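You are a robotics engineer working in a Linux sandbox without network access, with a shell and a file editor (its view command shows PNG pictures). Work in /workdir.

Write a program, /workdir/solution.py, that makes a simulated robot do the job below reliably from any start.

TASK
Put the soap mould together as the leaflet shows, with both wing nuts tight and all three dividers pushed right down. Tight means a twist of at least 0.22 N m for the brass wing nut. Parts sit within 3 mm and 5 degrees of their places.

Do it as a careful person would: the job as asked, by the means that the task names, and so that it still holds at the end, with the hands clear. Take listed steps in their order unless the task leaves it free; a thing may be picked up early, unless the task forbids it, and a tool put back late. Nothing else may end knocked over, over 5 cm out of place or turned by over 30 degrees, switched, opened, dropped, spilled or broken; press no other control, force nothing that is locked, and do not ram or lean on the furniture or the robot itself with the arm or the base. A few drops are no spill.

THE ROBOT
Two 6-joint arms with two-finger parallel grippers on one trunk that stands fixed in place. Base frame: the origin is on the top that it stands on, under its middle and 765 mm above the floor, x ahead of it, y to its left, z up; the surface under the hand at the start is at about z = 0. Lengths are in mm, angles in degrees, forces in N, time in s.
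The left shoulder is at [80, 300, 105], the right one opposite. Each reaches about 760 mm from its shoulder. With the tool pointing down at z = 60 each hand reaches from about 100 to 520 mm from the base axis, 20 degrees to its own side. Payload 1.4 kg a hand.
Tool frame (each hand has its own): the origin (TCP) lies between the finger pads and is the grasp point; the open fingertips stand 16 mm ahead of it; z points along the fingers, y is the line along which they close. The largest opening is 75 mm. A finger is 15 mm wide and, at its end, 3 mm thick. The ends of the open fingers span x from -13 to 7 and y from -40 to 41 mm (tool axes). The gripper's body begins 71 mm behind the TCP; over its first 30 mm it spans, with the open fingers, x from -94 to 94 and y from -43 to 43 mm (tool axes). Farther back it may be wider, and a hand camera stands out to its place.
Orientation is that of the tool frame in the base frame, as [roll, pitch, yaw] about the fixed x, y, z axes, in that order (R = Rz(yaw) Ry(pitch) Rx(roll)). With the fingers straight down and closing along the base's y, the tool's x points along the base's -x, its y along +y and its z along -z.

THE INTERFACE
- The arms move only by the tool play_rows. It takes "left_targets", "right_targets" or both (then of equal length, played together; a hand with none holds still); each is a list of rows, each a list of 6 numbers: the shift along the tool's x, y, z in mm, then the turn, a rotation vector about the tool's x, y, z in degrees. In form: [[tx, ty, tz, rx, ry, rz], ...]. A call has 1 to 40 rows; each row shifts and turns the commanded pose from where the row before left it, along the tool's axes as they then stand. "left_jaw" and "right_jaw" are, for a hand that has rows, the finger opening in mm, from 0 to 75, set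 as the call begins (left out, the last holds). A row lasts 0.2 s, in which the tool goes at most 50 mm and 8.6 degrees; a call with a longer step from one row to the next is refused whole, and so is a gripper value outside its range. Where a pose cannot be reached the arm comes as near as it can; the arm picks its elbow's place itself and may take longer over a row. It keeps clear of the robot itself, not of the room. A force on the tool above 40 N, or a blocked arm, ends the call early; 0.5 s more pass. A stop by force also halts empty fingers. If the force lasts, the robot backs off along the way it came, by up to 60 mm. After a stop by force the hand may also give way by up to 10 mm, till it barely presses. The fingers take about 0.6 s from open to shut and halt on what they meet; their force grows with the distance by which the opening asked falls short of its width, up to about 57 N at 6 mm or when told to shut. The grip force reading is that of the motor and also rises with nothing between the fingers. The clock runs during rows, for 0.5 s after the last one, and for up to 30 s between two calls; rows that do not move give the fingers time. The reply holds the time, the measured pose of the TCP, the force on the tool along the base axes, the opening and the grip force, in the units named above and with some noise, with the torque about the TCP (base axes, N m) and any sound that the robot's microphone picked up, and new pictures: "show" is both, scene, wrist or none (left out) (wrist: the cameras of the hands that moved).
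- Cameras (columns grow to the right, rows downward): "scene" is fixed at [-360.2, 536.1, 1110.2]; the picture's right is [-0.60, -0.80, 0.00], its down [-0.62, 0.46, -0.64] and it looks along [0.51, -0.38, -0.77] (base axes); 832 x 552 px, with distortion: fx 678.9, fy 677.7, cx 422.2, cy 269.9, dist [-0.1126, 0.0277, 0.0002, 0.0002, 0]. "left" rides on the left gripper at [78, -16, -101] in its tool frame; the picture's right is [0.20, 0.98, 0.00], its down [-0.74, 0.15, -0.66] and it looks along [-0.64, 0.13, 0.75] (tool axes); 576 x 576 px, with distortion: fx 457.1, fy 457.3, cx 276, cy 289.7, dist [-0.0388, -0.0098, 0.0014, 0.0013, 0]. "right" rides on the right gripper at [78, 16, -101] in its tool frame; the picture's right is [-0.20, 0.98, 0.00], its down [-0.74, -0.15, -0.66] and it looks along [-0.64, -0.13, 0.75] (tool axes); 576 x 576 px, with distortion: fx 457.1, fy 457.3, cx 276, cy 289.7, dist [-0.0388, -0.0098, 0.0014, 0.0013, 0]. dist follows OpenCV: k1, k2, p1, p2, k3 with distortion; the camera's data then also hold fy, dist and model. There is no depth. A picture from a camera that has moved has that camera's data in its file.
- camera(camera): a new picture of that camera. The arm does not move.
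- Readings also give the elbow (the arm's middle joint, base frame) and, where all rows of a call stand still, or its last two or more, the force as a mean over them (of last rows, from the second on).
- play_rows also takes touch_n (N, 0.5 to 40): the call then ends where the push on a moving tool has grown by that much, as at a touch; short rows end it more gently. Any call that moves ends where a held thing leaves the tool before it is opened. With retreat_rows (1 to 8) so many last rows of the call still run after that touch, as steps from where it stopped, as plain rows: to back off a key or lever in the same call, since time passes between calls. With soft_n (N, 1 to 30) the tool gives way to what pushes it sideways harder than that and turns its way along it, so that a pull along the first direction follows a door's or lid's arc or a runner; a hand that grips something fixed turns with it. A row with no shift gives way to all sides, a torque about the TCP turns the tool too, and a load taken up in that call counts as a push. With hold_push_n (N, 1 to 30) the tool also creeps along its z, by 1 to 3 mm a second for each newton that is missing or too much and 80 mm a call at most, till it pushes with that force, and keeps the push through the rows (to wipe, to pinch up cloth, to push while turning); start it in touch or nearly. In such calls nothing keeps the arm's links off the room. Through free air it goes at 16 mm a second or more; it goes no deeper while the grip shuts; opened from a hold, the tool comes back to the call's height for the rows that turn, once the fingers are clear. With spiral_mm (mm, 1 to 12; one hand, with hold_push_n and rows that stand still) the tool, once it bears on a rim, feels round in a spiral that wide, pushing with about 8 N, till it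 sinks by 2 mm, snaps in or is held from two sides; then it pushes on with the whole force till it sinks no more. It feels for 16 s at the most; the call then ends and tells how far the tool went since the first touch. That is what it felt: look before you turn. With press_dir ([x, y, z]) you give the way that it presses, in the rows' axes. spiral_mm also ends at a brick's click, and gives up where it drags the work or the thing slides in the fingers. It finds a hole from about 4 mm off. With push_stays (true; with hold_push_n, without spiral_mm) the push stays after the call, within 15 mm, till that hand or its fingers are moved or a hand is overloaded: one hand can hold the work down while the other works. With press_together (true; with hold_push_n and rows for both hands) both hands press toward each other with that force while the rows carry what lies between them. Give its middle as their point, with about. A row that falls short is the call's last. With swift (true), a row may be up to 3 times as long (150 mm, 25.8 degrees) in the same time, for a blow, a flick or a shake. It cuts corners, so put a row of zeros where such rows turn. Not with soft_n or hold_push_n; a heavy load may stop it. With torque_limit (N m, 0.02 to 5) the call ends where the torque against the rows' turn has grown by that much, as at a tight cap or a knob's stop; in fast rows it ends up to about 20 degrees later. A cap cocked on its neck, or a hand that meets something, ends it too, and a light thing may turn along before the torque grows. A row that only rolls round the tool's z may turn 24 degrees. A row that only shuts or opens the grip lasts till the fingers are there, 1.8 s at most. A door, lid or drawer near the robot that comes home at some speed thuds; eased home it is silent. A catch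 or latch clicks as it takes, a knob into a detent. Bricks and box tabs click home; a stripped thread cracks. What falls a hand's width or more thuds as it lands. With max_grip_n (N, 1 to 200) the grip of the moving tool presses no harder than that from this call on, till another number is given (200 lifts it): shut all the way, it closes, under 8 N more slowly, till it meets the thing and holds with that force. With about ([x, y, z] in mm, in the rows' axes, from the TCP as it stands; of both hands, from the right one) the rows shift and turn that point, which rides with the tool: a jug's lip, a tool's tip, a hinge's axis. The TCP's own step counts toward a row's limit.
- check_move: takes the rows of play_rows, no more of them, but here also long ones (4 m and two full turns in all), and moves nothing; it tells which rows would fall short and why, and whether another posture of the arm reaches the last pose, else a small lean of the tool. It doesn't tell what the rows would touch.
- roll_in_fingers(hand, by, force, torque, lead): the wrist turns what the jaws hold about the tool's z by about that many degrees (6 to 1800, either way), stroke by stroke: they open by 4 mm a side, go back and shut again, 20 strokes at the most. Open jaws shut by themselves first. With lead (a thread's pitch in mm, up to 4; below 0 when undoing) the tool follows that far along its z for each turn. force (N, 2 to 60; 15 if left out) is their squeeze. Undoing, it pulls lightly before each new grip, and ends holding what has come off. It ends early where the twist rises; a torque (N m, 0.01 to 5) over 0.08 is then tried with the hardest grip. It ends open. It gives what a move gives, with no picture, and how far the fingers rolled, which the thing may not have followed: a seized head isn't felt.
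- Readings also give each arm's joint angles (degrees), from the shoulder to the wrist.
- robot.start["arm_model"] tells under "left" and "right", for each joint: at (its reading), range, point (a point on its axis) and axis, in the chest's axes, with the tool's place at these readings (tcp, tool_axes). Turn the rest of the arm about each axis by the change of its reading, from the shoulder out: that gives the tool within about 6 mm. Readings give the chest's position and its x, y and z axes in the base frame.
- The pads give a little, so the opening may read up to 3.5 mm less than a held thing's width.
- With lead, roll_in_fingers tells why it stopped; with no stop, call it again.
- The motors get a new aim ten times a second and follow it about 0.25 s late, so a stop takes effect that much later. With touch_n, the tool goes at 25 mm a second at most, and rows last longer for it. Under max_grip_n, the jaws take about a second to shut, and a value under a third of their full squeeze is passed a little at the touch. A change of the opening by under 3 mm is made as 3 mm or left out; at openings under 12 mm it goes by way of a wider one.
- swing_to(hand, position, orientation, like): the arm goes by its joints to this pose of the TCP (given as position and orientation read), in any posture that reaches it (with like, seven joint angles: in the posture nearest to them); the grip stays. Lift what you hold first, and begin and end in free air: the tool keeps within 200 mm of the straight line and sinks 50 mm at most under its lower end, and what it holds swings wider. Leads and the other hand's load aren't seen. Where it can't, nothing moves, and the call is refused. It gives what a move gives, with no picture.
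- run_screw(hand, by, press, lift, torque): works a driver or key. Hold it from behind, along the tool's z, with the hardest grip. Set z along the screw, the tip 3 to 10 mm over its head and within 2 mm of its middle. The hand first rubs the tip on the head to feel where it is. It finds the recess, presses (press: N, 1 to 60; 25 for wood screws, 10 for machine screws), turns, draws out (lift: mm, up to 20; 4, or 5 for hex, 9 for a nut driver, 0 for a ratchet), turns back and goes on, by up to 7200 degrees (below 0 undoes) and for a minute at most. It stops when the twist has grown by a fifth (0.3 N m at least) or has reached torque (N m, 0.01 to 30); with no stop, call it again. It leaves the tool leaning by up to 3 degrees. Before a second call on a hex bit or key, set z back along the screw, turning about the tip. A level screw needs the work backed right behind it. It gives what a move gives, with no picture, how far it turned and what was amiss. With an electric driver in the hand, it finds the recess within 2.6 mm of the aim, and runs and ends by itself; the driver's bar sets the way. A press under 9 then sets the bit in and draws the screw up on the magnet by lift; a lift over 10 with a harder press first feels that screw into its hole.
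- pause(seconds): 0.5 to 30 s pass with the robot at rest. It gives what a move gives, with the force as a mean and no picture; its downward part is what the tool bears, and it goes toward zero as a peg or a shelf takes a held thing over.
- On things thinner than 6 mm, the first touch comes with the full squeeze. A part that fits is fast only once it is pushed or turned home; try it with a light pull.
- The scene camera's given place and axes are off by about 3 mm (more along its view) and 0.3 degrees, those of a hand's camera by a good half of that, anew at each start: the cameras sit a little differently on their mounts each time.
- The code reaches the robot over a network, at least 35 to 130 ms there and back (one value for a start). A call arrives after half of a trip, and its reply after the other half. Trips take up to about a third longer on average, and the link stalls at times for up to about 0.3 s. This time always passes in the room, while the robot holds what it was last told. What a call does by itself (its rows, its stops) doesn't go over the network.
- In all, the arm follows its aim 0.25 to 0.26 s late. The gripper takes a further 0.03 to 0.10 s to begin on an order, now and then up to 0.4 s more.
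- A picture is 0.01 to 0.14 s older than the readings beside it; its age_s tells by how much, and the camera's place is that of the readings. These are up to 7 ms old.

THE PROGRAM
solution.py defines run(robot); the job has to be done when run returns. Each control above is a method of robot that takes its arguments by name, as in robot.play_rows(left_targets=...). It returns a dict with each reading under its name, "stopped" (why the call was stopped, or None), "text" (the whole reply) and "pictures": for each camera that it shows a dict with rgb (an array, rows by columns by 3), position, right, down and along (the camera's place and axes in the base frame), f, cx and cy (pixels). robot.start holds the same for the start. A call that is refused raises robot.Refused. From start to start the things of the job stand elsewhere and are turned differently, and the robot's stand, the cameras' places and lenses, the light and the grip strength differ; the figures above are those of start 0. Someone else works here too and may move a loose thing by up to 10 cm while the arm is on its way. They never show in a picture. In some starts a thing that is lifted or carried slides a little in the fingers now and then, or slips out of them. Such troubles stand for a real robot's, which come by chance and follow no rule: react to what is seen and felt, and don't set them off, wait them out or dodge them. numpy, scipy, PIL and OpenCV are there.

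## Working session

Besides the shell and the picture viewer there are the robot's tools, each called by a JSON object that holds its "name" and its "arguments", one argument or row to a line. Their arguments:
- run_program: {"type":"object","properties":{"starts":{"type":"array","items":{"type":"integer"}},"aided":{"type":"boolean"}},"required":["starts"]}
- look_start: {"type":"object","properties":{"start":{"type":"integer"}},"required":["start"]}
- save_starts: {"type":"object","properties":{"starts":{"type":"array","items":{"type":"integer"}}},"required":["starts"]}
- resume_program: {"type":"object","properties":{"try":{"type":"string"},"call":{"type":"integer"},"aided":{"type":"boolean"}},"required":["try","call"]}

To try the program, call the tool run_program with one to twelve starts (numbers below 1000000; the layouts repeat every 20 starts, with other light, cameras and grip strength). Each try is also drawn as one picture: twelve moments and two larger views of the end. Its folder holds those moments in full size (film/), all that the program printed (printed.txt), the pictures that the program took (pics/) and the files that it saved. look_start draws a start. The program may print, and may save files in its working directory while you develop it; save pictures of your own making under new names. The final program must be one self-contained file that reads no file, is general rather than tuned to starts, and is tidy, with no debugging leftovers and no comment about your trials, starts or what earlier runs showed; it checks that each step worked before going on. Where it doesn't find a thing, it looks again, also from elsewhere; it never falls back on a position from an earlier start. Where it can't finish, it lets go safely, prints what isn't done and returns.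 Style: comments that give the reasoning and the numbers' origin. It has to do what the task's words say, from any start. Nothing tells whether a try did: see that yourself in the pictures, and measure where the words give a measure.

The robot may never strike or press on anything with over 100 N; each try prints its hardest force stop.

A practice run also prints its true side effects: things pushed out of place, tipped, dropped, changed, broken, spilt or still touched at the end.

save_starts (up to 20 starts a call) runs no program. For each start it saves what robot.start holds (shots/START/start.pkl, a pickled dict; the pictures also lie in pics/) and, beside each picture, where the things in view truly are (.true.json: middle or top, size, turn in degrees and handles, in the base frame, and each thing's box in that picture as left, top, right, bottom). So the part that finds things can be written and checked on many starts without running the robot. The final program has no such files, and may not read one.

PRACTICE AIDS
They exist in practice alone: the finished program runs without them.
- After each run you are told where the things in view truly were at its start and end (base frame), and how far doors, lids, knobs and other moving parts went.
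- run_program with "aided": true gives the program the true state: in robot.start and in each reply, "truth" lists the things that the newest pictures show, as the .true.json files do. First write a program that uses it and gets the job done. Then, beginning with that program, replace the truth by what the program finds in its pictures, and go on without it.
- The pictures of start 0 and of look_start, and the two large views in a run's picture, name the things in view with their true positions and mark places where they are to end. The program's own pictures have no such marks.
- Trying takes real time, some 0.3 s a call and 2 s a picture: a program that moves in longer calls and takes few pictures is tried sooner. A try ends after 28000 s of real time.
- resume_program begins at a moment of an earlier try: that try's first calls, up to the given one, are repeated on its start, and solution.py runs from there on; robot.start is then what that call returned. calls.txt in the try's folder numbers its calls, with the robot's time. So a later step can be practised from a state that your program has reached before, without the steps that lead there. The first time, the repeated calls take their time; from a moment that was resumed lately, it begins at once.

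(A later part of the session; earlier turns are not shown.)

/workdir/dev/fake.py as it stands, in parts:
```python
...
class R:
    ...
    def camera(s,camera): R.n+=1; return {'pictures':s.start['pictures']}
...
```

View /workdir/v/a.png

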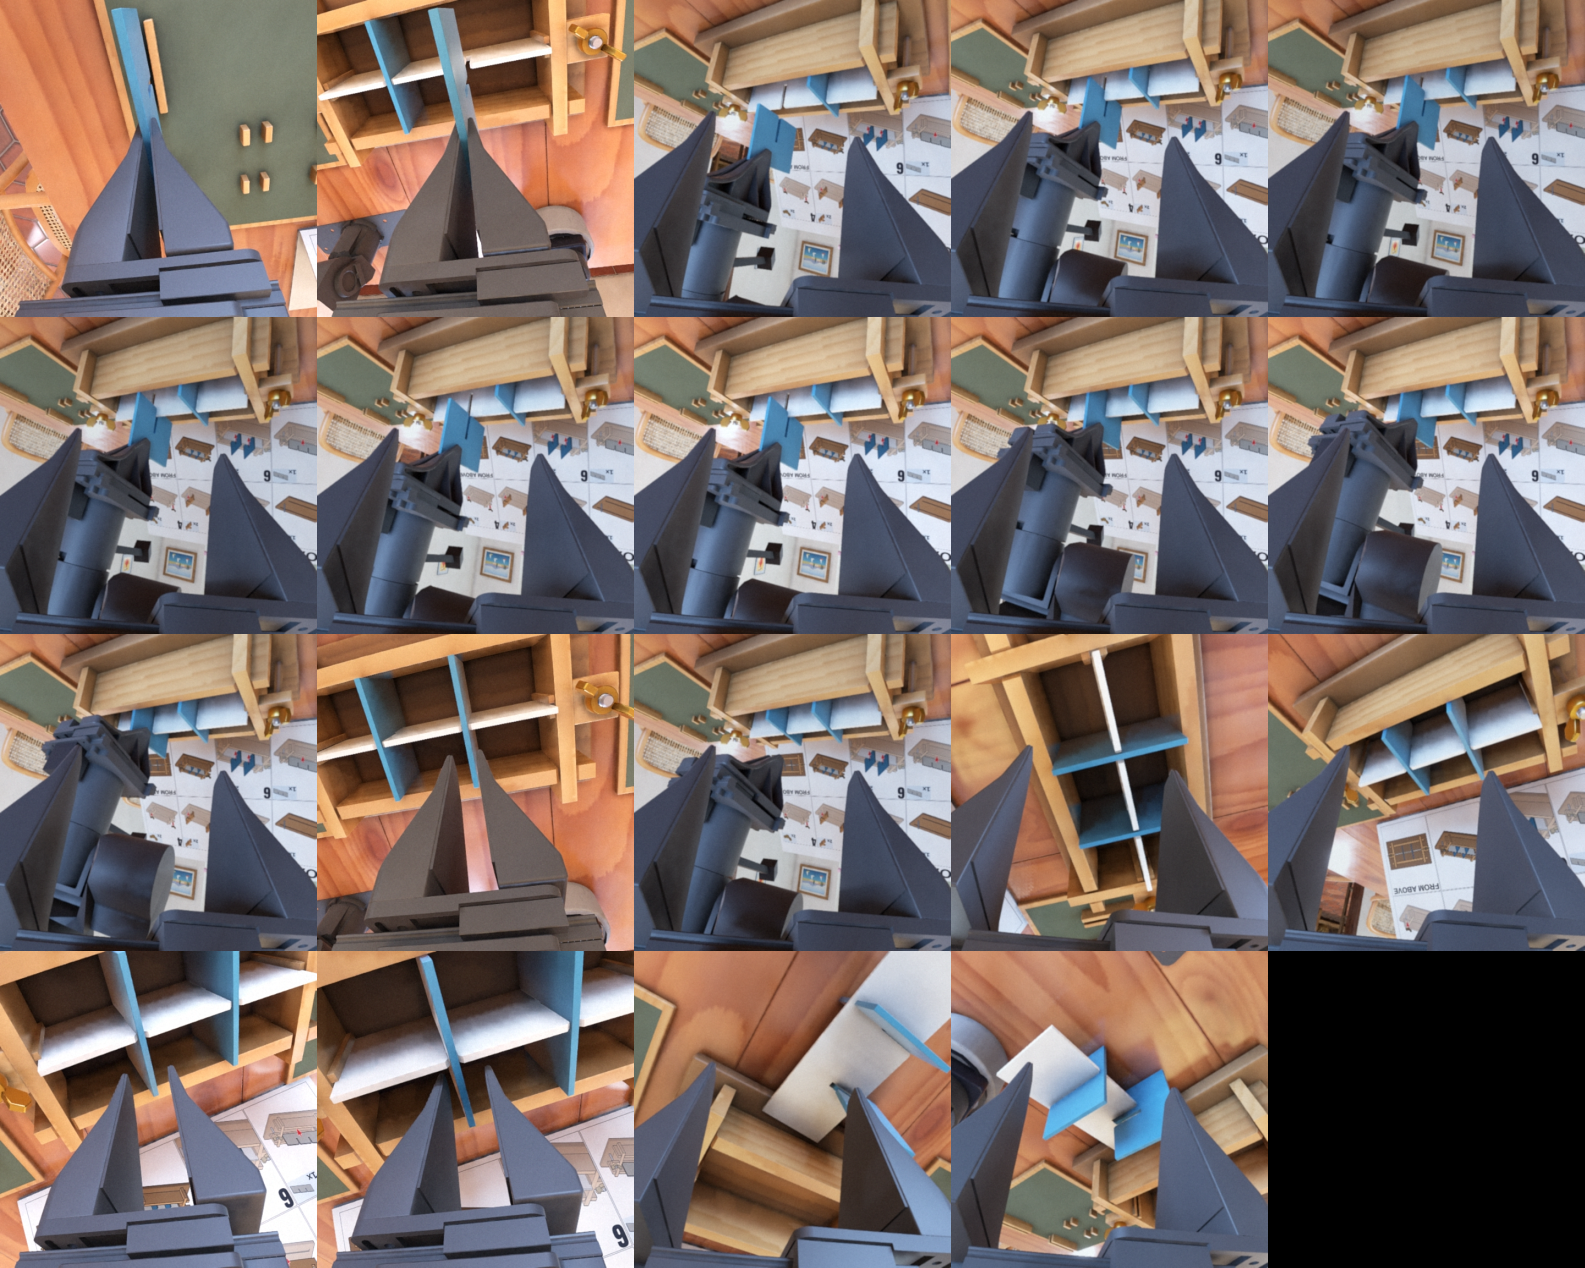

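```bash
cd /workdir && cat > solution.py <<'E'
def run(robot):
    r = robot.camera(camera="left")
    for x in r.get("truth") or []:
        if 'divider' in x['name'] or 'base' in x['name']: print(x)
E
cat src/50_world.py
```

```text
class Limb:
    """Where an arm and its camera truly are, as far as the estimate knows."""

    def __init__(self, estimate, name, start):
        self.estimate, self.name, self.side = estimate, name, 1 if name == "left" else -1
        self.joints = Joints(estimate, self.side)
        self.hand = Frame(estimate, self.joints, sigma=sigmas(0.7, 0.7, 1.0, 1.0))
        self.tool = Frame(estimate, self.hand, sigma=self.UNEXPLAINED)
        self.note(start)
        picture = start["pictures"][name]
        self.lens = Lens(picture)
        self.camera = Frame(estimate, self.tool, inverse(self.read) @ camera_pose(picture), sigmas(1.7, 1.7, 0.25, 0.25))
        self.q_seen = self.joints.q

    # What the joints' terms leave unexplained; it changes smoothly with the posture.
    UNEXPLAINED = sigmas(0.8, 0.8, 0.25, 0.25)

    def note(self, reply):
        """Takes in the readings of a reply."""
        self.read = shift(*reply[self.name + "_position"])
        self.read[:3, :3] = Rotation.from_euler("xyz", reply[self.name + "_orientation"], degrees=True).as_matrix()
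        q = solve_joints(self.side, self.read)
        self.joints.q = q if np.isfinite(q).all() else np.delete(reply[self.name + "_joint angles"], 2)
        self.opening = reply[self.name + "_opening"]
        self.force = np.array(reply.get(self.name + "_mean force", reply[self.name + "_force"]))
        self.torque = np.array(reply[self.name + "_wrist_torque"])

    def age(self):
        """Lets go of the unexplained part, the more the farther the joints went since the last picture."""
        keep = 0.98 * np.exp(-0.5 * (norm(self.joints.q - self.q_seen) / 40) ** 2)
        self.estimate.forget(self.tool.slots, keep)
        self.tool.loosen(self.UNEXPLAINED * np.sqrt(1 - keep ** 2))
        self.q_seen = self.joints.q

    def frames(self, q):
        """The true frames of the links, and last the tool's, at these readings."""
        stand = self.joints.parent.pose()
        frames = [stand @ F for F in chain(self.side, self.joints.true(np.asarray(q)))]
        return frames[:-1] + [frames[-1] @ self.hand.relative() @ self.tool.relative()]

    def solve(self, T):
        """The joint readings at which the tool truly is at T."""
        wanted = inverse(self.joints.parent.pose()) @ T @ inverse(self.hand.relative() @ self.tool.relative())
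        q = true = solve_joints(self.side, wanted)
        for _ in range(3):
            q = true - (self.joints.true(q) - q)
        return q


def robot_outline(limb, other, camera, tool=None, opening=None):
    """The pieces and balls of both arms, in the axes of a camera (limb's own, or the scene's)."""
    back = inverse(camera)
    pieces, balls = [apply(back, p) for p in MAST], []
    for arm in (limb, other):
        mine = arm is limb and tool is not None
        T = back @ (tool if mine else arm.tool.pose())
        pieces += [apply(T, p) for p in hand_pieces(opening if mine else arm.opening)]
        if not mine:
            pieces += [apply(T, p) for p in camera_pieces(arm.side)]
            centres, radii = arm_balls(arm.frames(arm.joints.q))
            balls += zip(apply(back, centres), radii)
    return pieces, balls


class World:
    """The robot and the things of the job, kept up to date from pictures."""

    ENOUGH = 8.0        # weight of edges in view, about three long ones, below which a body isn't judged
    FITS = 0.38         # share of matching edges: between a right fit's and a wrong one's

    def __init__(self, start):
        self.estimate = e = Estimate()
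        self.limbs = {name: Limb(e, name, start) for name in ("left", "right")}
        # The brief's 3 mm and 0.3 degrees.
        self.overview = Frame(e, None, camera_pose(start["pictures"]["scene"]), sigmas(3, 4, 0.3, 0.3))
        self.bodies = [Body(e, kind) for kind in ("base", "left board", "right board", "leaflet", "side", "side",
                                                  "end", "end", "long", "short", "short", "nut", "nut")]
        self.base, self.left_board, self.right_board, self.leaflet = self.bodies[:4]
        for board, racks in ((self.left_board, LEFT_RACKS), (self.right_board, RIGHT_RACKS)):
            for kind, places in racks.items():
                for part, (x, y) in zip(self.of(kind), places):
                    part.place(board, shift(x, y, BOARD_TOP), (3, 0.3, 0.1, 0.7, 0.1, 0.3))
        self.find_mounts(start)

    def find_mounts(self, start):
        """The hand cameras sit a little differently each time; the fingers' outlines tell how."""
        fingers = Body(self.estimate, "nut")
        for name, limb in self.limbs.items():
            fingers.shape = Shape(hand_pieces(limb.opening)[:10], step=1.5)
            fingers.place(limb.tool, shift(), sigmas(0.2, 0.2, 0.05, 0.05))
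            view = View(start["pictures"][name], limb.camera)
            view.block([])
            fit = Fit(self.estimate, view, [fingers], [fingers])
            fit.search([fingers])
            fit.polish()
            fit.commit()

    def of(self, kind):
        return [b for b in self.bodies if b.kind == kind]

    def known(self):
        return [b for b in self.bodies if b.known]

    def view(self, name, picture, scale=1.0):
        limb = self.limbs.get(name)
        view = View(picture, limb.camera if limb else self.overview, scale)
        if limb:
            other = self.limbs["right" if name == "left" else "left"]
            view.block(*robot_outline(limb, other, view.camera.pose(), limb.tool.pose(), limb.opening))
        else:
            view.block(*robot_outline(*self.limbs.values(), view.camera.pose()))
        return view

    def see(self, view, watch=()):
        """Corrects the estimate by a picture, and returns the verdict on each body.

        The watched bodies are searched for one by one. A body that doesn't fit has no say.
        """
        for limb in self.limbs.values():
            limb.age()
        for body in self.known():
            body.loosen(sigmas(0.1, 0.05, 0.015, 0.03))     # so that no fit is ever final
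        bodies = [b for b in self.known() if b is not self.leaflet or view.camera is self.overview]
        for healing in (False, True):
            fit = Fit(self.estimate, view, bodies, self.known())
            fit.search(bodies)
            fit.search(bodies, 600)
            for body in watch:
                fit.search([b for b in bodies if b.rides_on(body)], 1200)
            fit.polish()
            verdict = fit.verdict()
            # What stands free and fits badly in plain view may have been nudged: doubt it, and fit again.
            # Not so a nut, which may have rolled or dropped a step as well.
            nudged = [b for b, (shown, share) in verdict.items()
                      if b.parent is None and b.kind != "nut" and shown > 4 * self.ENOUGH and share < self.FITS + 0.1]
            if healing or not nudged or view.camera is self.overview:
                break
            fit.undo()
            for body in nudged:
                body.loosen(sigmas(4, 0.3, 0.1, 1.5))
            watch = list(watch) + nudged
        for body, (shown, share) in verdict.items():
            if shown > self.ENOUGH * (1 if body in watch else 3):
                # What stands on a body bears witness for it.
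                weights, shares = np.transpose([v for b, v in verdict.items() if b.rides_on(body)])
                body.suspect = max(share, np.average(shares, weights=weights) - 0.1) < self.FITS - 0.05
        # A glimpse of a vaguely known body matches too easily to be believed.
        fit.bodies = [b for b, (shown, share) in verdict.items()
                      if share >= self.FITS and shown > (3 if b.doubt() < 2 or b in watch else 4 * self.ENOUGH)]
        if sum(verdict[b][0] for b in fit.bodies) < self.ENOUGH:
            fit.undo()
            return {b: (shown, min(share, CHANCE)) for b, (shown, share) in verdict.items()}
        fit.move(0)
        fit.polish((SHARP,) * 3)
        fit.commit()
        return verdict

    def sinking(self, body):
        """How deep a body reaches into the table or a known thing; negative if it floats."""
        points = apply(body.pose(), np.vstack([body.shape.points, body.shape.skin]))
        return max([-points[:, 2].min()] + [b.shape.depth(apply(inverse(b.pose()), points)).max()
                                            for b in self.known() if not b.rides_on(body)])


class Still:
    """A camera as it stood when it took a picture."""

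    def __init__(self, camera):
        self.stood = camera.pose()

    def pose(self):
        return self.stood

    def motion(self):
        return np.zeros((6, Estimate.SIZE))


class Hunt:
    """Finds a body, with what rides on it, whose pose isn't known.

    In one picture, wood grain and parallel edges can pass for a part; in two from different sides they don't.
    """

    def __init__(self, world, body):
        self.world, self.body = world, body
        self.group = [b for b in world.bodies if b.rides_on(body)]
        self.others = [b for b in world.known() if b not in self.group]
        self.views, self.poses = [], []

    def guess(self, view, turns, places, spacing, count):
        """The most promising distinct poses among all turns (poses) shifted to all places (n x 3).

        For speed, the outline and the colours of each turn are moved about as they are.
        """
        camera, middle, scores = view.camera.pose(), places.mean(0), []
        moves = ((places - middle) @ camera[:3, :3]).astype(np.float32)[:, None]
        for T in turns:
            self.body.place(None, shift(*middle) @ T, np.zeros(6))
            c = Contour(view, camera, self.group, self.group, anywhere=True)
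            i = np.arange(len(c.points))[::len(c.points) // 110 + 1]
            points = c.points[i].astype(np.float32) + moves
            pixels = view.project(points)
            found = view.shows(pixels, points[..., 2]) * (agreement(*view.match(pixels, c.bins[i]), 2.0) - CHANCE)
            skin, colours = (a[::len(a) // 110 + 1] for a in skin_in_sight(camera, self.group, self.group))
            scores.append(found @ c.weights[i] / max(c.weights[i].sum(), 1e-9)
                          + 0.7 * view.colour_match(skin.astype(np.float32) + moves, colours).mean(1))
        order = np.argsort(-np.ravel(scores))[:3000]
        poses, chosen = shift(*places[order % len(places)].T) @ turns[order // len(places)], []
        corners = self.body.shape.corners[::5]
        while len(poses) and len(chosen) < count:
            chosen.append(poses[0])
            poses = poses[norm(apply(poses, corners) - apply(poses[0], corners), axis=-1).max(1) > spacing]
        return chosen

    def fit(self, view):
        """Fits the body alone to a picture. Returns a score, the weight of edges in view, and whether it fits."""
        estimate, body, screens = self.world.estimate, self.body, self.group + self.others
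        own = np.zeros_like(estimate.spread)
        own[body.slots, body.slots] = estimate.spread[body.slots, body.slots]
        fit = Fit(estimate, view, self.group, screens, own)
        fit.search(self.group, 300)
        fit.polish()
        estimate.spread[body.slots, body.slots] = fit.spread()[body.slots, body.slots]
        body.loosen(sigmas(1.2, 1.2, 0.5, 0.5))     # by that much the cameras of two pictures may disagree
        shown, share = np.transpose(list(fit.verdict().values()))
        shown, share = shown.sum(), shown @ share / max(shown.sum(), 1e-9)
        match = view.colour_match(*skin_in_sight(view.camera.pose(), self.group, screens))
        colour = match.sum() / max(np.count_nonzero(match), 1)
        return (shown * (share - World.FITS + 0.7 * colour) - 0.25 * fit.z @ fit.z, shown,
                share > World.FITS + 0.05 and colour > -0.2)

    def choose(self, view, poses, sigma, pivot=None):
        """Leaves the body at that pose which, fitted to one picture, does best. Returns whether it fits."""
        results = []
        for T in poses:
            self.body.place(None, T, sigma, pivot)
            results.append((*self.fit(view), self.body.pose()))
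        _, shown, fits, T = max(results, key=lambda result: result[0])
        self.body.place(None, T, sigma, pivot)
        return fits and shown > World.ENOUGH

    def brass_spots(self, view):
        """Middles of the brass patches that no known nut explains, taken to lie 15 mm up."""
        camera, height = view.camera.pose(), 15.0
        mask = ((view.classes()[COLOURS.index("brass")] > 0) & np.isinf(view.blocked)).astype(np.uint8)
        for body in self.others:
            points = apply(inverse(camera) @ body.pose(), body.shape.corners)
            if body.kind == "nut" and points[:, 2].min() > 20:
                outline = cv2.convexHull(view.project(points).astype(np.int32))
                cv2.fillConvexPoly(mask, outline, 0)
                cv2.polylines(mask, [outline], True, 0, 7)
        # Glints split a patch, so pieces within about 10 mm are joined.
        pixel = (camera[2, 3] - height) / view.focal[0] * 1.2
        size = int(10 / pixel) | 1
        count, labels = cv2.connectedComponents(cv2.dilate(mask, np.ones((size, size), np.uint8)))
        found = []
        for k in range(1, count):
            v, u = np.nonzero(mask * (labels == k))
            ray = camera[:3, :3] @ np.r_[((u.mean(), v.mean()) - view.centre) / view.focal, 1]
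            depth = (height - camera[2, 3]) / min(ray[2], -1e-3)
            found.append((len(u) * (depth / view.focal[0]) ** 2, camera[:3, 3] + depth * ray))
        # A nut shows 200 to 700 mm^2, of which glints and shade may take most.
        return [place for area, place in found if 40 < area < 1600 and -50 < place[0] < 560 and abs(place[1]) < 620]

    def resting_guesses(self, view, near):
        """Poses in which the body may rest: a nut at the brass patches, all else as far off as it can have got."""
        shape, nut = self.body.shape, self.body.kind == "nut"
        centres, offsets = [near], np.arange(-120, 121, 6.0)
        if nut:
            spots = sorted(self.brass_spots(view), key=lambda spot: norm(spot - near))
            centres, offsets = spots[:1] + centres * bool(not spots or norm(spots[0] - near) > 12), offsets[14:27] / 2.4
        ground = Terrain(self.others)
        ground.widened[0] = cv2.medianBlur(ground.heights.clip(0, 255).astype(np.uint8), 31)
        x, y = grid(offsets, offsets)
        poses = []
        for centre, tilts in itertools.product(centres, RESTS.get(self.body.kind, [[0]])):
            yaw, tilt = grid(np.arange(0, 360, min(8 / shape.radius / RAD, 15)), tilts)
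            turns = turn(Z, yaw) @ turn(X, tilt) @ shift(*-shape.middle)
            turns = shift(z=-apply(turns, shape.corners)[..., 2].min(1)) @ turns
            places = np.c_[centre[0] + x, centre[1] + y, 0 * x][np.hypot(x, y) < 1.1 * offsets[-1]]
            places[:, 2] = ground.under(places)
            poses += self.guess(view, turns, places, 6 if nut else 12, 6)
        return poses

    def seated_guesses(self, near):
        """Poses in those free seats of the mould that are near."""
        kind, base = self.body.kind, self.world.base
        taken = [b.seat for b in self.others if b.kind == kind]
        seats = seats_of(kind) if kind in RESTS and base.known else []
        poses = [T for number, turns in enumerate(seats) if number not in taken for T in base.pose() @ turns[:9]]
        return [T for T in poses if norm(T[:2, 3] - near[:2]) < 40]

    def frozen(self, name, picture, scale):
        """A view in which the edges of known things don't count, with those edges and how well each shows."""
        view = self.world.view(name, picture, scale)
        view.camera = Still(view.camera)
        c = Contour(view, view.camera.pose(), self.others, self.others)
        if self.body.kind != "nut":
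            for pixel in c.pixels:
                cv2.circle(view.blocked, tuple(map(int, pixel + 0.5)), 2, 0.0, -1)
        return view, c.points, c.weights * (agreement(*view.match(c.pixels, c.bins), 1.5) - World.FITS)

    def add(self, name, picture, near):
        """Takes in one more picture and leaves the body at the likeliest pose.

        Returns how many more pictures bear that pose out than speak against it.
        """
        body, results = self.body, []
        # The guesses lie some 3 pixels apart in the coarse picture.
        coarse = self.frozen(name, picture, 1.0 if name == "scene" else 0.6 if body.kind == "nut" else 0.36)[0]
        self.views.insert(0, self.frozen(name, picture, 1.0 if name == "scene" else 0.75))
        angle = min(4 / body.shape.radius / RAD, 9)
        for T in self.poses + self.seated_guesses(near) + self.resting_guesses(coarse, near):
            body.place(None, T, sigmas(3, 4, 1.5 * angle, angle) if body.kind in RESTS else sigmas(6, 0.3, 0.05, 2.5))
            if body.kind in RESTS:
                body.loosen((0, 0, 0, 9, 0, 0), T @ shift(*body.shape.middle))
            self.fit(coarse)
            total, votes = 0.0, 0
            for view, edges, showing in self.views:
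                score, shown, fits = self.fit(view)
                # Known edges that it would hide must not show.
                total += score - showing.sum() + showing[Screen(view.camera.pose(), self.group).visible(edges)].sum()
                votes += (shown > World.ENOUGH) * (1 if fits else -1)
            amiss = max(abs(self.world.sinking(body)) - 4, 0)
            results.append((total - amiss, votes * (amiss < 4), body.pose()))
        results.sort(key=lambda result: -result[0])
        # Turned over, a part differs only by its notches, which the next picture may show better.
        self.poses = [T for _, _, T in results[:5]]
        self.poses += [self.poses[0] @ body.shape.turned_over(axis) for axis in (X, Y) if body.kind in RESTS]
        body.place(None, self.poses[0], sigmas(2, 1.5, angle / 2, angle / 2) if body.kind in RESTS else sigmas(3, 0.3, 0.05, 1))
        dev("  find?", body.kind, near, body.middle(), tilt_of(body.pose()), results[0][1], np.array([r[0] for r in results[:5]]))  # dev
        return int(results[0][1])
```

{"name": "resume_program", "arguments": {
  "try": "037_start39",
  "call": 653,
  "aided": true
}}

```text
start 39: the program ran to its end; ended at 972 s after 1 calls; force stops 0; side effects: none; picture: runs/038_start39/film.png
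truly, at the start (base frame, mm): soap mould base middle [286.0, 79.0, 46.0], turned -95.0 degrees; soap mould side middle [346.0, 417.0, 38.0], turned -4.0 degrees; soap mould end middle [336.0, -146.0, 36.0], turned -95.0 degrees; short soap divider middle [224.0, -276.0, 42.0], turned -5.0 degrees; soap mould side middle [341.0, 347.0, 38.0], turned -4.0 degrees; soap mould end middle [330.0, -215.0, 36.0], turned -95.0 degrees; short soap divider middle [349.0, -287.0, 42.0], turned -5.0 degrees; long soap divider middle [336.0, 277.0, 42.0], turned -4.0 degrees; brass wing nut middle [160.0, -139.0, 17.0], turned 161.0 degrees; brass wing nut middle [202.0, -210.0, 17.0], turned 11.0 degrees; left soap mould parts board middle [341.0, 347.0, 12.0], turned -94.0 degrees; right soap mould parts board middle [291.0, -203.0, 12.0], turned -95.0 degrees; soap mould leaflet middle [561.0, 51.0, 133.0], turned -93.0 degrees
truly, at the end (base frame, mm): soap mould base middle [288.0, 79.0, 46.0], turned -95.0 degrees; soap mould side middle [339.0, 75.0, 46.0], turned -95.0 degrees; soap mould end middle [297.0, 191.0, 48.0], turned 85.0 degrees; short soap divider middle [285.0, 48.0, 54.0], turned 175.0 degrees; soap mould side middle [237.0, 83.0, 46.0], turned -95.0 degrees; soap mould end middle [279.0, -33.0, 48.0], turned -95.0 degrees; short soap divider middle [290.0, 110.0, 54.0], turned -5.0 degrees; long soap divider middle [287.0, 79.0, 54.0], turned -95.0 degrees; brass wing nut middle [278.0, -42.0, 87.0], turned -131.0 degrees; brass wing nut middle [298.0, 201.0, 87.0], turned -39.0 degrees; right soap mould parts board middle [291.0, -203.0, 12.0], turned -95.0 degrees; left soap mould parts board middle [341.0, 347.0, 12.0], turned -94.0 degrees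; soap mould leaflet middle [561.0, 51.0, 133.0], turned -93.0 degrees
{'name': 'soap mould base', 'centre': [288.0, 79.0, 46.0], 'size': [280.0, 170.0, 92.0], 'yaw': -95.0, 'tilt': 0, 'foot_top_z': [0.0, 92.0]}
{'name': 'short soap divider', 'centre': [285.0, 48.0, 54.0], 'size': [89.0, 4.0, 68.0], 'yaw': 175.0, 'tilt': 1, 'foot_top_z': [20.0, 88.0]}
{'name': 'short soap divider', 'centre': [290.0, 110.0, 54.0], 'size': [89.0, 4.0, 68.0], 'yaw': -5.0, 'tilt': 0, 'foot_top_z': [20.0, 88.0]}
{'name': 'long soap divider', 'centre': [287.0, 79.0, 54.0], 'size': [185.0, 4.0, 68.0], 'yaw': -95.0, 'tilt': 0, 'foot_top_z': [20.0, 88.0]}
```

```bash
cd /workdir && cat src/70_grasps.py
```

```text
# ----------------------------------------------------------------------------
# Choosing how to take a part and where to put it
# ----------------------------------------------------------------------------

class Grasps:
    """Ways to hold one kind of part across one width: tool poses in the part's frame, with their costs.

    slack widens the check on the width, and press is how much farther the hand is aimed before it shuts.
    With `spare`, they leave the part's upper edge free for the other hand.
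    """

    def __init__(self, width, poses, costs, kind=None, slack=0, press=0, spare=False):
        self.width, self.poses, self.costs = width, poses, costs
        self.slack, self.press, self.spare = slack, press, spare
        if kind:
            # Only the pads may touch the part.
            points = np.vstack([hand_points(1, width + 6), CAMERA_POINTS[-1]])
            room = np.where(points[:, 2] > -40, 1.5, 8.0)
            fits = np.array([(SHAPES[kind].depth(apply(T, points)) < -room).all() for T in poses])
            self.poses, self.costs = poses[fits], costs[fits]


def pinch(x, z):
    """From a point between the pads (tool axes) to the tool, when it points down."""
    return DOWN @ shift(-x, 0, -z)


def face_grasps(kind, thickness, height, offsets, depths):
    """By a plate's two faces, from its upper edge; the hand may lean in the plate's plane to gain reach."""
    x, depth, flip, lean = grid(offsets, depths, (0, 180), np.arange(-40, 41, 5.0))
    poses = shift(x, 0, height - depth) @ turn(Z, flip) @ turn(Y, lean) @ pinch(-2, 9)
    return Grasps(thickness, poses, (lean / 20) ** 2 + np.abs(x) / 15 + (max(depths) - depth) / 4, kind)


def spare_grasps(kind, thickness, height, offsets):
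    """By a plate's two faces, from its lower edge or from an end."""
    reach = SHAPES[kind].corners[:, 0].max() - 14
    spots = np.array([(x, 14, 180) for x in offsets] + [(s * reach, 0.4 * height, 90 * s) for s in (-1, 1)])
    i, flip, lean = grid(range(len(spots)), (0, 180), np.arange(-40, 41, 20.0))
    x, z, way = spots[i].T
    poses = shift(x, 0, z) @ turn(Y, way) @ turn(Z, flip) @ turn(Y, lean) @ pinch(-2, 9)
    return Grasps(thickness, poses, 1 + (lean / 30) ** 2 + np.abs(x) / 15, kind, spare=True)


def edge_grasps(kind, thickness, height, offsets, depths):
    """A plate that has fallen flat, by its upper and lower edge; depths are those of the fingertips."""
    x, depth, face, flip, lean = grid(offsets, depths, (-90, 90), (0, 180), np.arange(-30, 31, 15.0))
    hands = turn(Z, flip) @ turn(Y, lean) @ pinch(0, FINGER_TIP)
    tips = apply(hands, FINGER_POINTS)[..., 2].min(1)
    poses = shift(x, 0, height / 2) @ turn(X, face) @ shift(z=thickness / 2 - depth - tips) @ hands
    costs = 2 + (lean / 20) ** 2 + np.abs(x) / 25 + (max(depths) - depth) / 2
    # A divider is so thin that the fingertips have to rest on what it lies on; 3 mm give about 6 N.
    return Grasps(height, poses, costs, kind, press=3 * (thickness < 6))


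def lug_grasps():
    """An end by the sides of its lug: then the hand can lean across the plate."""
    y, flip, lean = grid((-20, -28), (90, 270), np.r_[-120:-59:15, -45:46:5, 60:121:15])
    poses = shift(0, y, 49) @ turn(Z, flip) @ turn(Y, lean) @ pinch(-2, 9)
    return Grasps(29.5, poses, 1 + np.minimum((lean / 20) ** 2, 5) + (y < -25) * 0.5, "end")


def wing_grasps():
    """A nut by its wing tips, from any side. Lying, they are only 5 mm up, so the pads' very ends must do."""
    pads = np.array([(-1, 7, 0), (-1, 12.4, 1), (3, 13.6, 3), (-4.5, 13.3, 3)])
    leans = np.r_[10:31:10, 40:77:4, 80:180:10]
    i, flip, lean = grid(range(len(pads)), (90, 270), np.r_[0, 180, leans, -leans])
    poses = shift(z=WING_TIP[1]) @ turn(X, lean) @ turn(Z, flip) @ pinch(pads[i, 0], pads[i, 1])
    return Grasps(2 * WING_TIP[0], poses, pads[i, 2] + np.minimum(np.abs(lean) / 40, 1), "nut")


def boss_grasps(from_below):
    """A nut by the round of its boss, with the fingers on either side of the wings' plane."""
    depth, flip, lean = grid((5.5, 3.5), (0, 180), np.arange(-36, 37, 12.0))
    middle = shift(z=5.5) @ turn(Y, 180 * from_below)
    poses = middle @ shift(z=5.5 - depth) @ turn(Z, flip) @ turn(Y, lean) @ pinch(-1, 12)
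    return Grasps(17.6, poses, 0.5 + (lean / 30) ** 2 + (depth < 5) * 0.5, "nut", spare=from_below)


def bore_grasps():
    """A lying nut by the rim of its bore, if a wing tip can't be got at. Any deeper, a finger would jam between the wings."""
    tilt, flip, lean = grid((-NUT_LYING, -103, -90, 90, 103, NUT_LYING), (0, 180), np.arange(-30, 31, 10.0))
    rim = shift(0, -6.5 * np.sign(tilt), 5.5) @ turn(X, tilt)
    return Grasps(12.0, rim @ turn(Z, flip) @ turn(Y, lean) @ pinch(-1, 14),
                  9 + (lean / 15) ** 2 + (np.abs(tilt) - 90) / 10, slack=2)


def pushing_hands():
    """The nearly shut hand as a pusher, in all turns, with its lowest point at height 0."""
    yaw, lean, roll = grid(np.arange(0, 360, 45.0), (10, 28, 42), np.arange(0, 360, 45.0))
    hands = turn(Z, yaw) @ turn(Y, lean) @ turn(Z, roll) @ pinch(0, FINGER_TIP)
    return Grasps(10.0, shift(z=-apply(hands, hand_points(1, 10))[..., 2].min(1)) @ hands, 0 * yaw)


def pressing_hands():
    """The shut fingertips across a plate's upper edge, so that they can't slide off it."""
    yaw, lean, sway = grid((50, 90, 130, 230, 270, 310), np.arange(-30, 31, 10.0), np.arange(-30, 31, 10.0))
    return Grasps(0.0, turn(Y, sway) @ turn(X, lean / 2) @ turn(Z, yaw) @ pinch(0, FINGER_TIP), 0 * yaw)


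PUSHERS, PRESSERS = pushing_hands(), pressing_hands()
GRASPS = {
    "side": [face_grasps("side", 12, 60, (0, -20, 20), [14]), spare_grasps("side", 12, 60, (0, -40, 40)),
             edge_grasps("side", 12, 60, np.arange(-75, 76, 25), (9.5, 6))],
    "end": [face_grasps("end", 12, 56, (-28, 28, -36, 36), [12]), lug_grasps(), spare_grasps("end", 12, 56, (-28, 28)),
            edge_grasps("end", 12, 56, (-28, 28, -35, 35), (12, 9, 6, 4))],
    "long": [face_grasps("long", 4, 68, (0, -12, 12), [12]), spare_grasps("long", 4, 68, (0, -40, 40)),
             edge_grasps("long", 4, 68, (0, -16, 16, -48, 48), [3.2])],
    "short": [face_grasps("short", 4, 68, (-17, 17, -23, 23), (2, 6, 10)), spare_grasps("short", 4, 68, (-20, 20)),
              edge_grasps("short", 4, 68, (0, -14, 14, -26, 26), [3.2])],
    "nut": [wing_grasps(), boss_grasps(False), boss_grasps(True), bore_grasps()],
}
LIFT = 40.0                             # the open fingers then clear the part's top by 15 mm
# How high above its seat a part can first meet something, and how much higher it is brought in.
ENTRY = {"side": 4.0, "end": 56.0, "long": 56.0, "short": 68.0, "nut": STUD_TOP - WALL_TOP - NUT_BITES}
HOVER = 12.0
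# The heights at which it has to find a way in: groove, half-lap and stud, ribs, between the sides, half-lap.
GATES = {"side": [4.0], "end": [28.0], "long": [55.0], "short": [56.0, 34.0], "nut": [ENTRY["nut"]]}
DIVIDERS = ("long", "short")
SNUG = 24.0                             # they are a push fit, which begins to hold somewhere below that height
TAKE_GAP, LEAVE_GAP = 18.0, 9.0         # by how much the fingers are wider than the part


def awkwardness(arm, terrain, places, grasps, gap, moves):
    """For each place of a part and each grasp: a cost, infinite where the hand can't be there.

    moves are further poses of the part for each place, which the arm must reach too.
    """
    costs = np.full((len(places), len(grasps.poses)), np.inf)
    opening = min(grasps.width + gap, 75)
    hand = hand_points(arm.side, opening)
    # The cheap tests come first: the lean, the surface that the part is on, the joints' ranges.
    rims = hand[ConvexHull(hand).vertices]
    up = places[:, None, None, 2] @ grasps.poses
    lowest = (up[..., 0, :3] @ rims.T).min(-1) + up[..., 0, 3]
    i, j = np.nonzero((up[..., 0, 2] < -np.cos(60 * RAD)) & (lowest > 0.3))
    margin = np.full(len(i), np.inf)
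    for poses in moves + [places]:
        q = arm.limb.solve(poses[i] @ grasps.poses[j])
        margin = np.minimum(margin, joint_margin(q))
        # The estimate of the arm may yet change by a degree or two.
        i, j, q, margin = (a[(margin > 2.5) & ~arm.shuns(q)] for a in (i, j, q, margin))
    with arm.holding(None):
        for k in range(0, len(i), 1500):
            some = slice(k, k + 1500)
            tools = places[i[some]] @ grasps.poses[j[some]]
            points = apply(tools.astype(np.float32), hand.astype(np.float32))
            gaps = np.minimum.reduce([arm.own_gap(q[some], opening), arm.link_gap(q[some], terrain) + 8,
                                      arm.gap_to_other(q[some], Arm.PARKED, opening) - 17])
            cost = (1.5 * terrain.hits(points, 4, 1.5) + 0.7 * terrain.hits(points, 8, 3) + (tilt_of(tools @ DOWN) / 35) ** 2
                    + (9 - margin[some]).clip(0) ** 2 / 12 + ((35 - gaps).clip(0) / 9) ** 2)
            costs[i[some], j[some]] = np.where(terrain.hits(points, 2, 0.3) | (gaps < 10), np.inf, cost)
    return costs


def handy_spots(spacing):
    """x and y of spots in easy reach; near its foot an arm would have to fold up too tightly."""
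    x, y = grid(np.arange(130, 420, spacing), np.arange(-400, 401, spacing))
    away = np.min([np.hypot(x - foot(side)[0, 3], y - foot(side)[1, 3]) for side in (-1, 1)], 0) > 200
    return x[away], y[away]


def resting_places(terrain, part):
    """Free spots to put a part down between two grasps.

    Returns its poses, what each costs, and the number of the pose in which it ends up.
    """
    shape, nut = part.shape, part.kind == "nut"
    if part.kind not in ("nut", "end", "side"):
        return np.zeros((0, 4, 4)), np.zeros(0), np.zeros(0, int)      # dividers are too thin to stand
    x, y = handy_spots(10.0)
    spots = np.c_[x, y, 0 * x]
    spots[:, 2] = terrain.under(spots)
    ring = circle(0, 0, 0, 28, 16)
    level = np.abs(terrain.under(spots[:, None] + ring) - spots[:, 2:]).max(1) < 1
    room = sum(terrain.under(spots, margin) < spots[:, 2] + 21 for margin in (30, 45, 60, 80, 100))
    usable = level & (spots[:, 2] < BOARD_TOP + 2) & (room > 1)
    # Roomy ones, spread out, and best where both arms reach.
    merit = np.where(usable, room - np.abs(y) / 100 - np.abs(x - 200) / 150, -np.inf)
    chosen = []
    while len(chosen) < (14 if nut else 7) and np.isfinite(merit.max()):
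        chosen.append(np.argmax(merit))
        merit[norm(spots - spots[chosen[-1]], axis=1) < 60] = -np.inf
    # A nut let go leaning rights itself from up to 42 degrees, for its weight sits low in the boss.
    leans = np.array([0, -20, 20, -29, 29] if nut else [0], float)
    spot, yaw, lean = grid(np.array(chosen, int), np.arange(0, 360 if part.kind == "end" else 180, 20.0), leans)
    turns = turn(Z, yaw) @ turn(X, lean)
    poses = shift(*spots[spot].T) @ shift(z=-apply(turns, shape.corners)[..., 2].min(1)) @ turns
    blocked = terrain.hits(apply(poses, shape.points[::4]), 12, -1.0)
    return poses, np.where(blocked, np.inf, (lean / 15) ** 2), np.arange(len(poses)) // len(leans) * len(leans)


class Hold:
    """One arm with one grasp."""

    def __init__(self, arm, grasps, number):
        self.arm, self.grasp = arm, grasps.poses[number]
        self.width, self.slack, self.press = grasps.width, grasps.slack, grasps.press
        self.opening = min(self.width + TAKE_GAP, 75)


class Carry:
    """One carry: to a seat, to a resting place, or to a pose in the air where the other hand (`heir`) takes over."""

    def __init__(self, cost, hold=None, place=None, seat=None, heir=None):
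        self.cost, self.hold, self.place, self.seat, self.heir = cost, hold, place, seat, heir


@functools.lru_cache(maxsize=None)
def hand_model(side, opening):
    """A hand's shape, its outline's points, and the room that each of them needs from the other hand."""
    points = hand_points(side, opening)
    return Shape(hand_pieces(opening) + camera_pieces(side), step=50), points, np.interp(points[:, 2], (-70, 0), (16, 7.5))


class Meeting:
    """A part is passed from hand to hand in the air. The hands come and go along their own fingers."""

    AWAY = 85.0     # from that far, either hand is clear of the other and of the part

    def __init__(self, part, giver, heir):
        self.part, self.holds = part, (giver, heir)

    def tightness(self, limit):
        """By how much the hands lack ample room (mm), at the worst point of their ways; infinite if over the limit."""
        giver, heir = self.holds
        across = inverse(giver.grasp) @ heir.grasp
        models = hand_model(giver.arm.side, round(min(giver.width + LEAVE_GAP, 75))), hand_model(heir.arm.side, round(heir.opening))
        shut = hand_model(giver.arm.side, round(giver.width)), hand_model(heir.arm.side, round(heir.width))
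        backs = shift(z=np.linspace(0, -self.AWAY, 6))
        lack = 0.0
        # A few points of the shut hands settle most cases.
        for pair, poses, stride in ((shut, across, 9), (shut, across, 1), ((shut[0], models[1]), across @ backs, 1),
                                    ((models[0], shut[1]), inverse(backs) @ across, 1)):
            for (shape, _, _), (_, points, room), T in zip(pair, pair[::-1], (poses, inverse(poses))):
                lack = max(lack, (shape.depth(apply(T, points[::stride])) + room[::stride]).max())
                if lack > limit:
                    return np.inf
        apart_enough = all(gap_between(hand_balls(giver.arm.side, a, giver.opening),
                                       hand_balls(heir.arm.side, across @ b, heir.opening)) > 22 - 2.5 * limit
                           for a, b in (backs[[0, -1]], backs[[-1, 0]]))
        return lack if apart_enough else np.inf

    def place(self, terrain):
        """The pose of the part that leaves both arms most room, and its cost; infinite if there is none."""
        left, right = sorted(self.holds, key=lambda hold: -hold.arm.side)
        # Start from the pose in which the hands point at each other along y.
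        y = unit(right.grasp[:3, 2] - left.grasp[:3, 2] + (left.grasp[:3, 3] - right.grasp[:3, 3]) / 200)
        x = unit(np.cross(y, np.eye(3)[np.argmin(np.abs(y))]))
        square = shift()
        square[:3, :3] = x, y, np.cross(x, y)
        ahead, up, yaw, pitch, roll = grid((210, 290), (170, 240), np.arange(-60, 61, 20), np.arange(0, 360, 20), np.arange(-40, 41, 20))
        places = shift(ahead, 0, up) @ turn(Z, yaw) @ turn(X, roll) @ turn(Y, pitch) @ square @ shift(*-self.part.shape.middle)
        postures = [hold.arm.limb.solve(places[:, None] @ hold.grasp @ shift(z=[0, -self.AWAY])) for hold in self.holds]
        margin = np.min([joint_margin(q) - 180 * hold.arm.shuns(q) for q, hold in zip(postures, self.holds)], (0, 2))
        best = np.argsort(-margin)[:min((margin > 6).sum(), 60)]
        if not len(best):
            return None, np.inf
        places, postures = places[best], [q[best] for q in postures]
        costs, balls = (25 - margin[best]).clip(0) ** 2 / 100 + places[:, 2, 3] / 1000, []
        for hold, q in zip(self.holds, postures):
            with hold.arm.holding(None):
                balls.append(hold.arm.balls(q[:, 0], hold.opening))
                costs[hold.arm.crowding(q[:, 1], terrain, hold.opening, alone=True) > 0] = np.inf
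            with hold.arm.holding(apply(inverse(hold.grasp), self.part.shape.points)):
                costs[hold.arm.crowding(q[:, 0], terrain, hold.opening, alone=True) > 0] = np.inf
        (links, hand), (other_links, other_hand) = balls
        for a, b in ((links, other_links), (links, other_hand), (hand, other_links)):
            costs[gap_between(a, b) < 22] = np.inf
        return places[np.argmin(costs)], costs.min()


class Plan:
    """The cheapest ways to bring a part to one of the seats (poses on the base).

    Where no grasp does for both ends of the way, the part is put down in between, or passed to the other hand.
    """

    HOP = 12.0      # one more carry is worse than any but a very awkward grasp
    PASS = 14.0     # and passing it in the air is more delicate still
    PUSH = 42.0     # a push, and then the usual cost of a way with one stop

    def __init__(self, arms, world, part, seats):
        self.arms, self.world, self.part, self.seats = arms, world, part, seats
        self.options = [(arm, grasps) for arm in arms for grasps in GRASPS[part.kind]]
        self.terrain = arms[0].terrain(without=part)
        self.goals = world.base.pose() @ seats
        self.places, self.extra, self.ends_up = resting_places(self.terrain, part)
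        self.onward = None

    def seating(self, arm, grasps):
        """Costs of putting the part on each seat with each grasp."""
        moves = [shift(z=max(ENTRY[self.part.kind] + HOVER, LIFT)) @ self.goals]
        return awkwardness(arm, self.terrain, self.goals, grasps, LEAVE_GAP, moves)

    def stopping(self, arm, grasps, over=0.0):
        return awkwardness(arm, self.terrain, shift(z=over) @ self.places, grasps, TAKE_GAP, [shift(z=LIFT) @ self.places])

    def with_stops(self, seating, stopping):
        """Costs of leaving the part on each seat, and then at each resting place with all that must follow."""
        return np.vstack([seating, stopping + (self.onward[self.ends_up] + self.extra + self.HOP)[:, None]])

    def look_ahead(self):
        """Works out, for each resting place, what the rest of the way costs from there, with up to three more stops."""
        if self.onward is None:
            stops = [self.stopping(*option) for option in self.options]
            seatings = self.costs = [self.seating(*option) for option in self.options]
            for _ in range(3):
                self.onward = np.min([(stop + grasps.costs + cost.min(0)).min(1)
                                      for stop, cost, (_, grasps) in zip(stops, self.costs, self.options)], 0)
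                self.costs = [self.with_stops(*pair) for pair in zip(seatings, stops)]

    def cheapest(self, options, totals):
        k = int(np.argmin([t.min() for t in totals]))
        i, number = np.unravel_index(np.argmin(totals[k]), totals[k].shape)
        place = np.concatenate([self.goals, self.places])[i]
        return Carry(totals[k].min(), Hold(*options[k], number), place, self.seats[i] if i < len(self.seats) else None)

    def passing(self, options, takes, best):
        """A carry to the other hand that does better than `best`, given the costs of the first grasps; else `best`."""
        def ranked(options, costs):
            return sorted(((cost[n], Hold(*option, n)) for option, cost in zip(options, costs)
                           for n in np.flatnonzero(np.isfinite(cost))), key=lambda pair: pair[0])

        rests = [grasps.costs + cost.min(0) for (_, grasps), cost in zip(self.options, self.costs)]
        # From a spare grasp it can nearly always be passed back.
        least = {arm: min(rest.min() for (a, _), rest in zip(self.options, rests) if a is arm) for arm, _ in self.options}
        rests = [np.minimum(rest, grasps.costs + self.PASS + 2 + least[arm.other]) if grasps.spare else rest
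                 for (arm, grasps), rest in zip(self.options, rests)]
        pairs = [(a + self.PASS + b, giver, heir) for (a, giver), (b, heir)
                 in itertools.product(ranked(options, takes), ranked(self.options, rests)) if giver.arm is not heir.arm]
        tries = 80
        for cost, giver, heir in sorted(pairs, key=lambda pair: pair[0]):
            if cost > best.cost - 0.5 or not tries:
                break
            meeting = Meeting(self.part, giver, heir)
            cost += 1.5 * meeting.tightness(2.5)
            if cost < best.cost:
                tries -= 1
                place, extra = meeting.place(self.terrain)
                if cost + extra < best.cost:
                    best = Carry(cost + extra, giver, place, heir=heir)
        return best

    def from_rest(self):
        """The next carry of the part from where it is; its cost is infinite if there is none."""
        here = shift(z=np.clip(self.world.sinking(self.part), 0, 3)) @ self.part.pose()[None]
        above = [shift(z=lift_of(self.world, self.part)) @ here]
        takes = [awkwardness(arm, self.terrain, here, g, TAKE_GAP, above)[0] + g.costs for arm, g in self.options]
        carry = self.cheapest(self.options, [take + self.seating(*o) for take, o in zip(takes, self.options)])
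        if carry.cost > self.HOP and np.isfinite(np.concatenate(takes)).any():
            self.look_ahead()
            carry = self.cheapest(self.options, [take + cost for take, cost in zip(takes, self.costs)])
            carry = self.passing(self.options, takes, carry)
        return carry

    def from_hand(self, arm):
        """Where to bring the part, as it now sits in that hand."""
        option = (arm, Grasps(arm.limb.opening + 1, inverse(self.part.relative())[None], np.zeros(1)))
        seating = self.seating(*option)
        if seating.min() <= self.HOP:
            return self.cheapest([option], [seating])
        self.look_ahead()
        # If the fingertips stand out below the part, it is let go from a little higher.
        stopping = np.minimum(self.stopping(*option, 1), self.stopping(*option, 5) + 3)
        return self.passing([option], [np.zeros(1)], self.cheapest([option], [self.with_stops(seating, stopping)]))

    def push(self, random):
        """A push that brings a loose part to where more grasps reach it: the arm, the tool's first pose and its way.

        The arm is None if there is no such push.
        """
        part, terrain = self.part, self.terrain
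        points = apply(part.pose(), np.vstack([part.shape.points, part.shape.skin]))
        heading, length = grid(np.arange(0, 360, 15.0), (25.0, 50.0, 90.0))
        frames = shift(*part.middle()[:2]) @ turn(Z, heading)
        local = apply(inverse(frames), points)
        # The fingertips begin 16 mm behind the part, on a line through its middle so that it hardly turns.
        begin = np.where(np.abs(local[..., 1]) < 7, local[..., 0], 0).min(1) - 16
        stations = [frames @ shift(begin + share * (length + 12)) for share in (0, 0.33, 0.67, 1)]
        ground = np.max([terrain.under(T[:, :3, 3], 10) for T in stations], 0)
        stations = [shift(z=ground + 1.5) @ T for T in stations]
        moves = [shift(*(share * length * frames[:, :3, 0].T)) for share in (0.33, 0.67, 1)]
        free = points[points[:, 2] > terrain.under(points) - 3]
        blocked = (ground > points[:, 2].min() + 9) | np.any([terrain.hits(apply(T, free), 0, -4.0) for T in moves], 0)
        ends = shift(z=np.clip(self.world.sinking(part), 0, 3)) @ moves[-1] @ part.pose()
        choice = sum(np.exp(-(awkwardness(arm, terrain, ends, g, TAKE_GAP, []) + g.costs) / 5).sum(1) for arm, g in self.options)
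        # A little chance keeps a push that did no good from being repeated.
        costs = np.where(blocked, np.inf, length / 40 - 2 * np.log(choice + 0.01) + random.normal(0, 0.5, len(length)))
        best = (np.inf, None, None, None)
        for arm in self.arms:
            totals = costs[:, None] + awkwardness(arm, arm.terrain(), stations[0], PUSHERS, 0, [shift(z=LIFT) @ stations[0]])
            totals += sum(awkwardness(arm, terrain, T, PUSHERS, 0, [shift(z=LIFT) @ T]) for T in stations[1:]) / 3
            i, j = np.unravel_index(np.argmin(totals), totals.shape)
            if totals[i, j] < best[0]:
                best = totals[i, j], arm, stations[0][i] @ PUSHERS.poses[j], (stations[-1] - stations[0])[i, :3, 3]
        return best[1:]


def lift_of(world, part):
    """How far a part has to rise to be free: out of the mould, or out of a rack (15 mm high)."""
    return ENTRY[part.kind] + HOVER if part.parent is world.base and part.kind != "side" else LIFT


def seats_of(kind):
    """For each place of that kind of part, the poses on the base in which it sits right."""
    half = turn(Z, np.array([0.0, 180.0]))
    return {"side": [shift(0, s * GROOVE_Y, GROOVE_FLOOR) @ half for s in (-1, 1)],
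            "end": [shift(s * NOTCH_X, 0, BASE_TOP) @ turn(Z, np.array([90.0 * s])) for s in (-1, 1)],
            "nut": [shift(s * STUD_X, 0, WALL_TOP + NUT_BITES) @ turn(Z, np.arange(0, 360, 20.0)) for s in (-1, 1)],
            "long": [shift(0, 0, BASE_TOP) @ half],
            "short": [shift(s * SLOT_X, 0, BASE_TOP) @ turn(Z, 90) @ half for s in (-1, 1)]}[kind]


def proud(part, error):
    """How far the higher end of a part stands above its seat, given its pose's error as a shift and a turn."""
    return error[2] + abs(error[4]) * RAD * part.shape.corners[:, 0].max()
```

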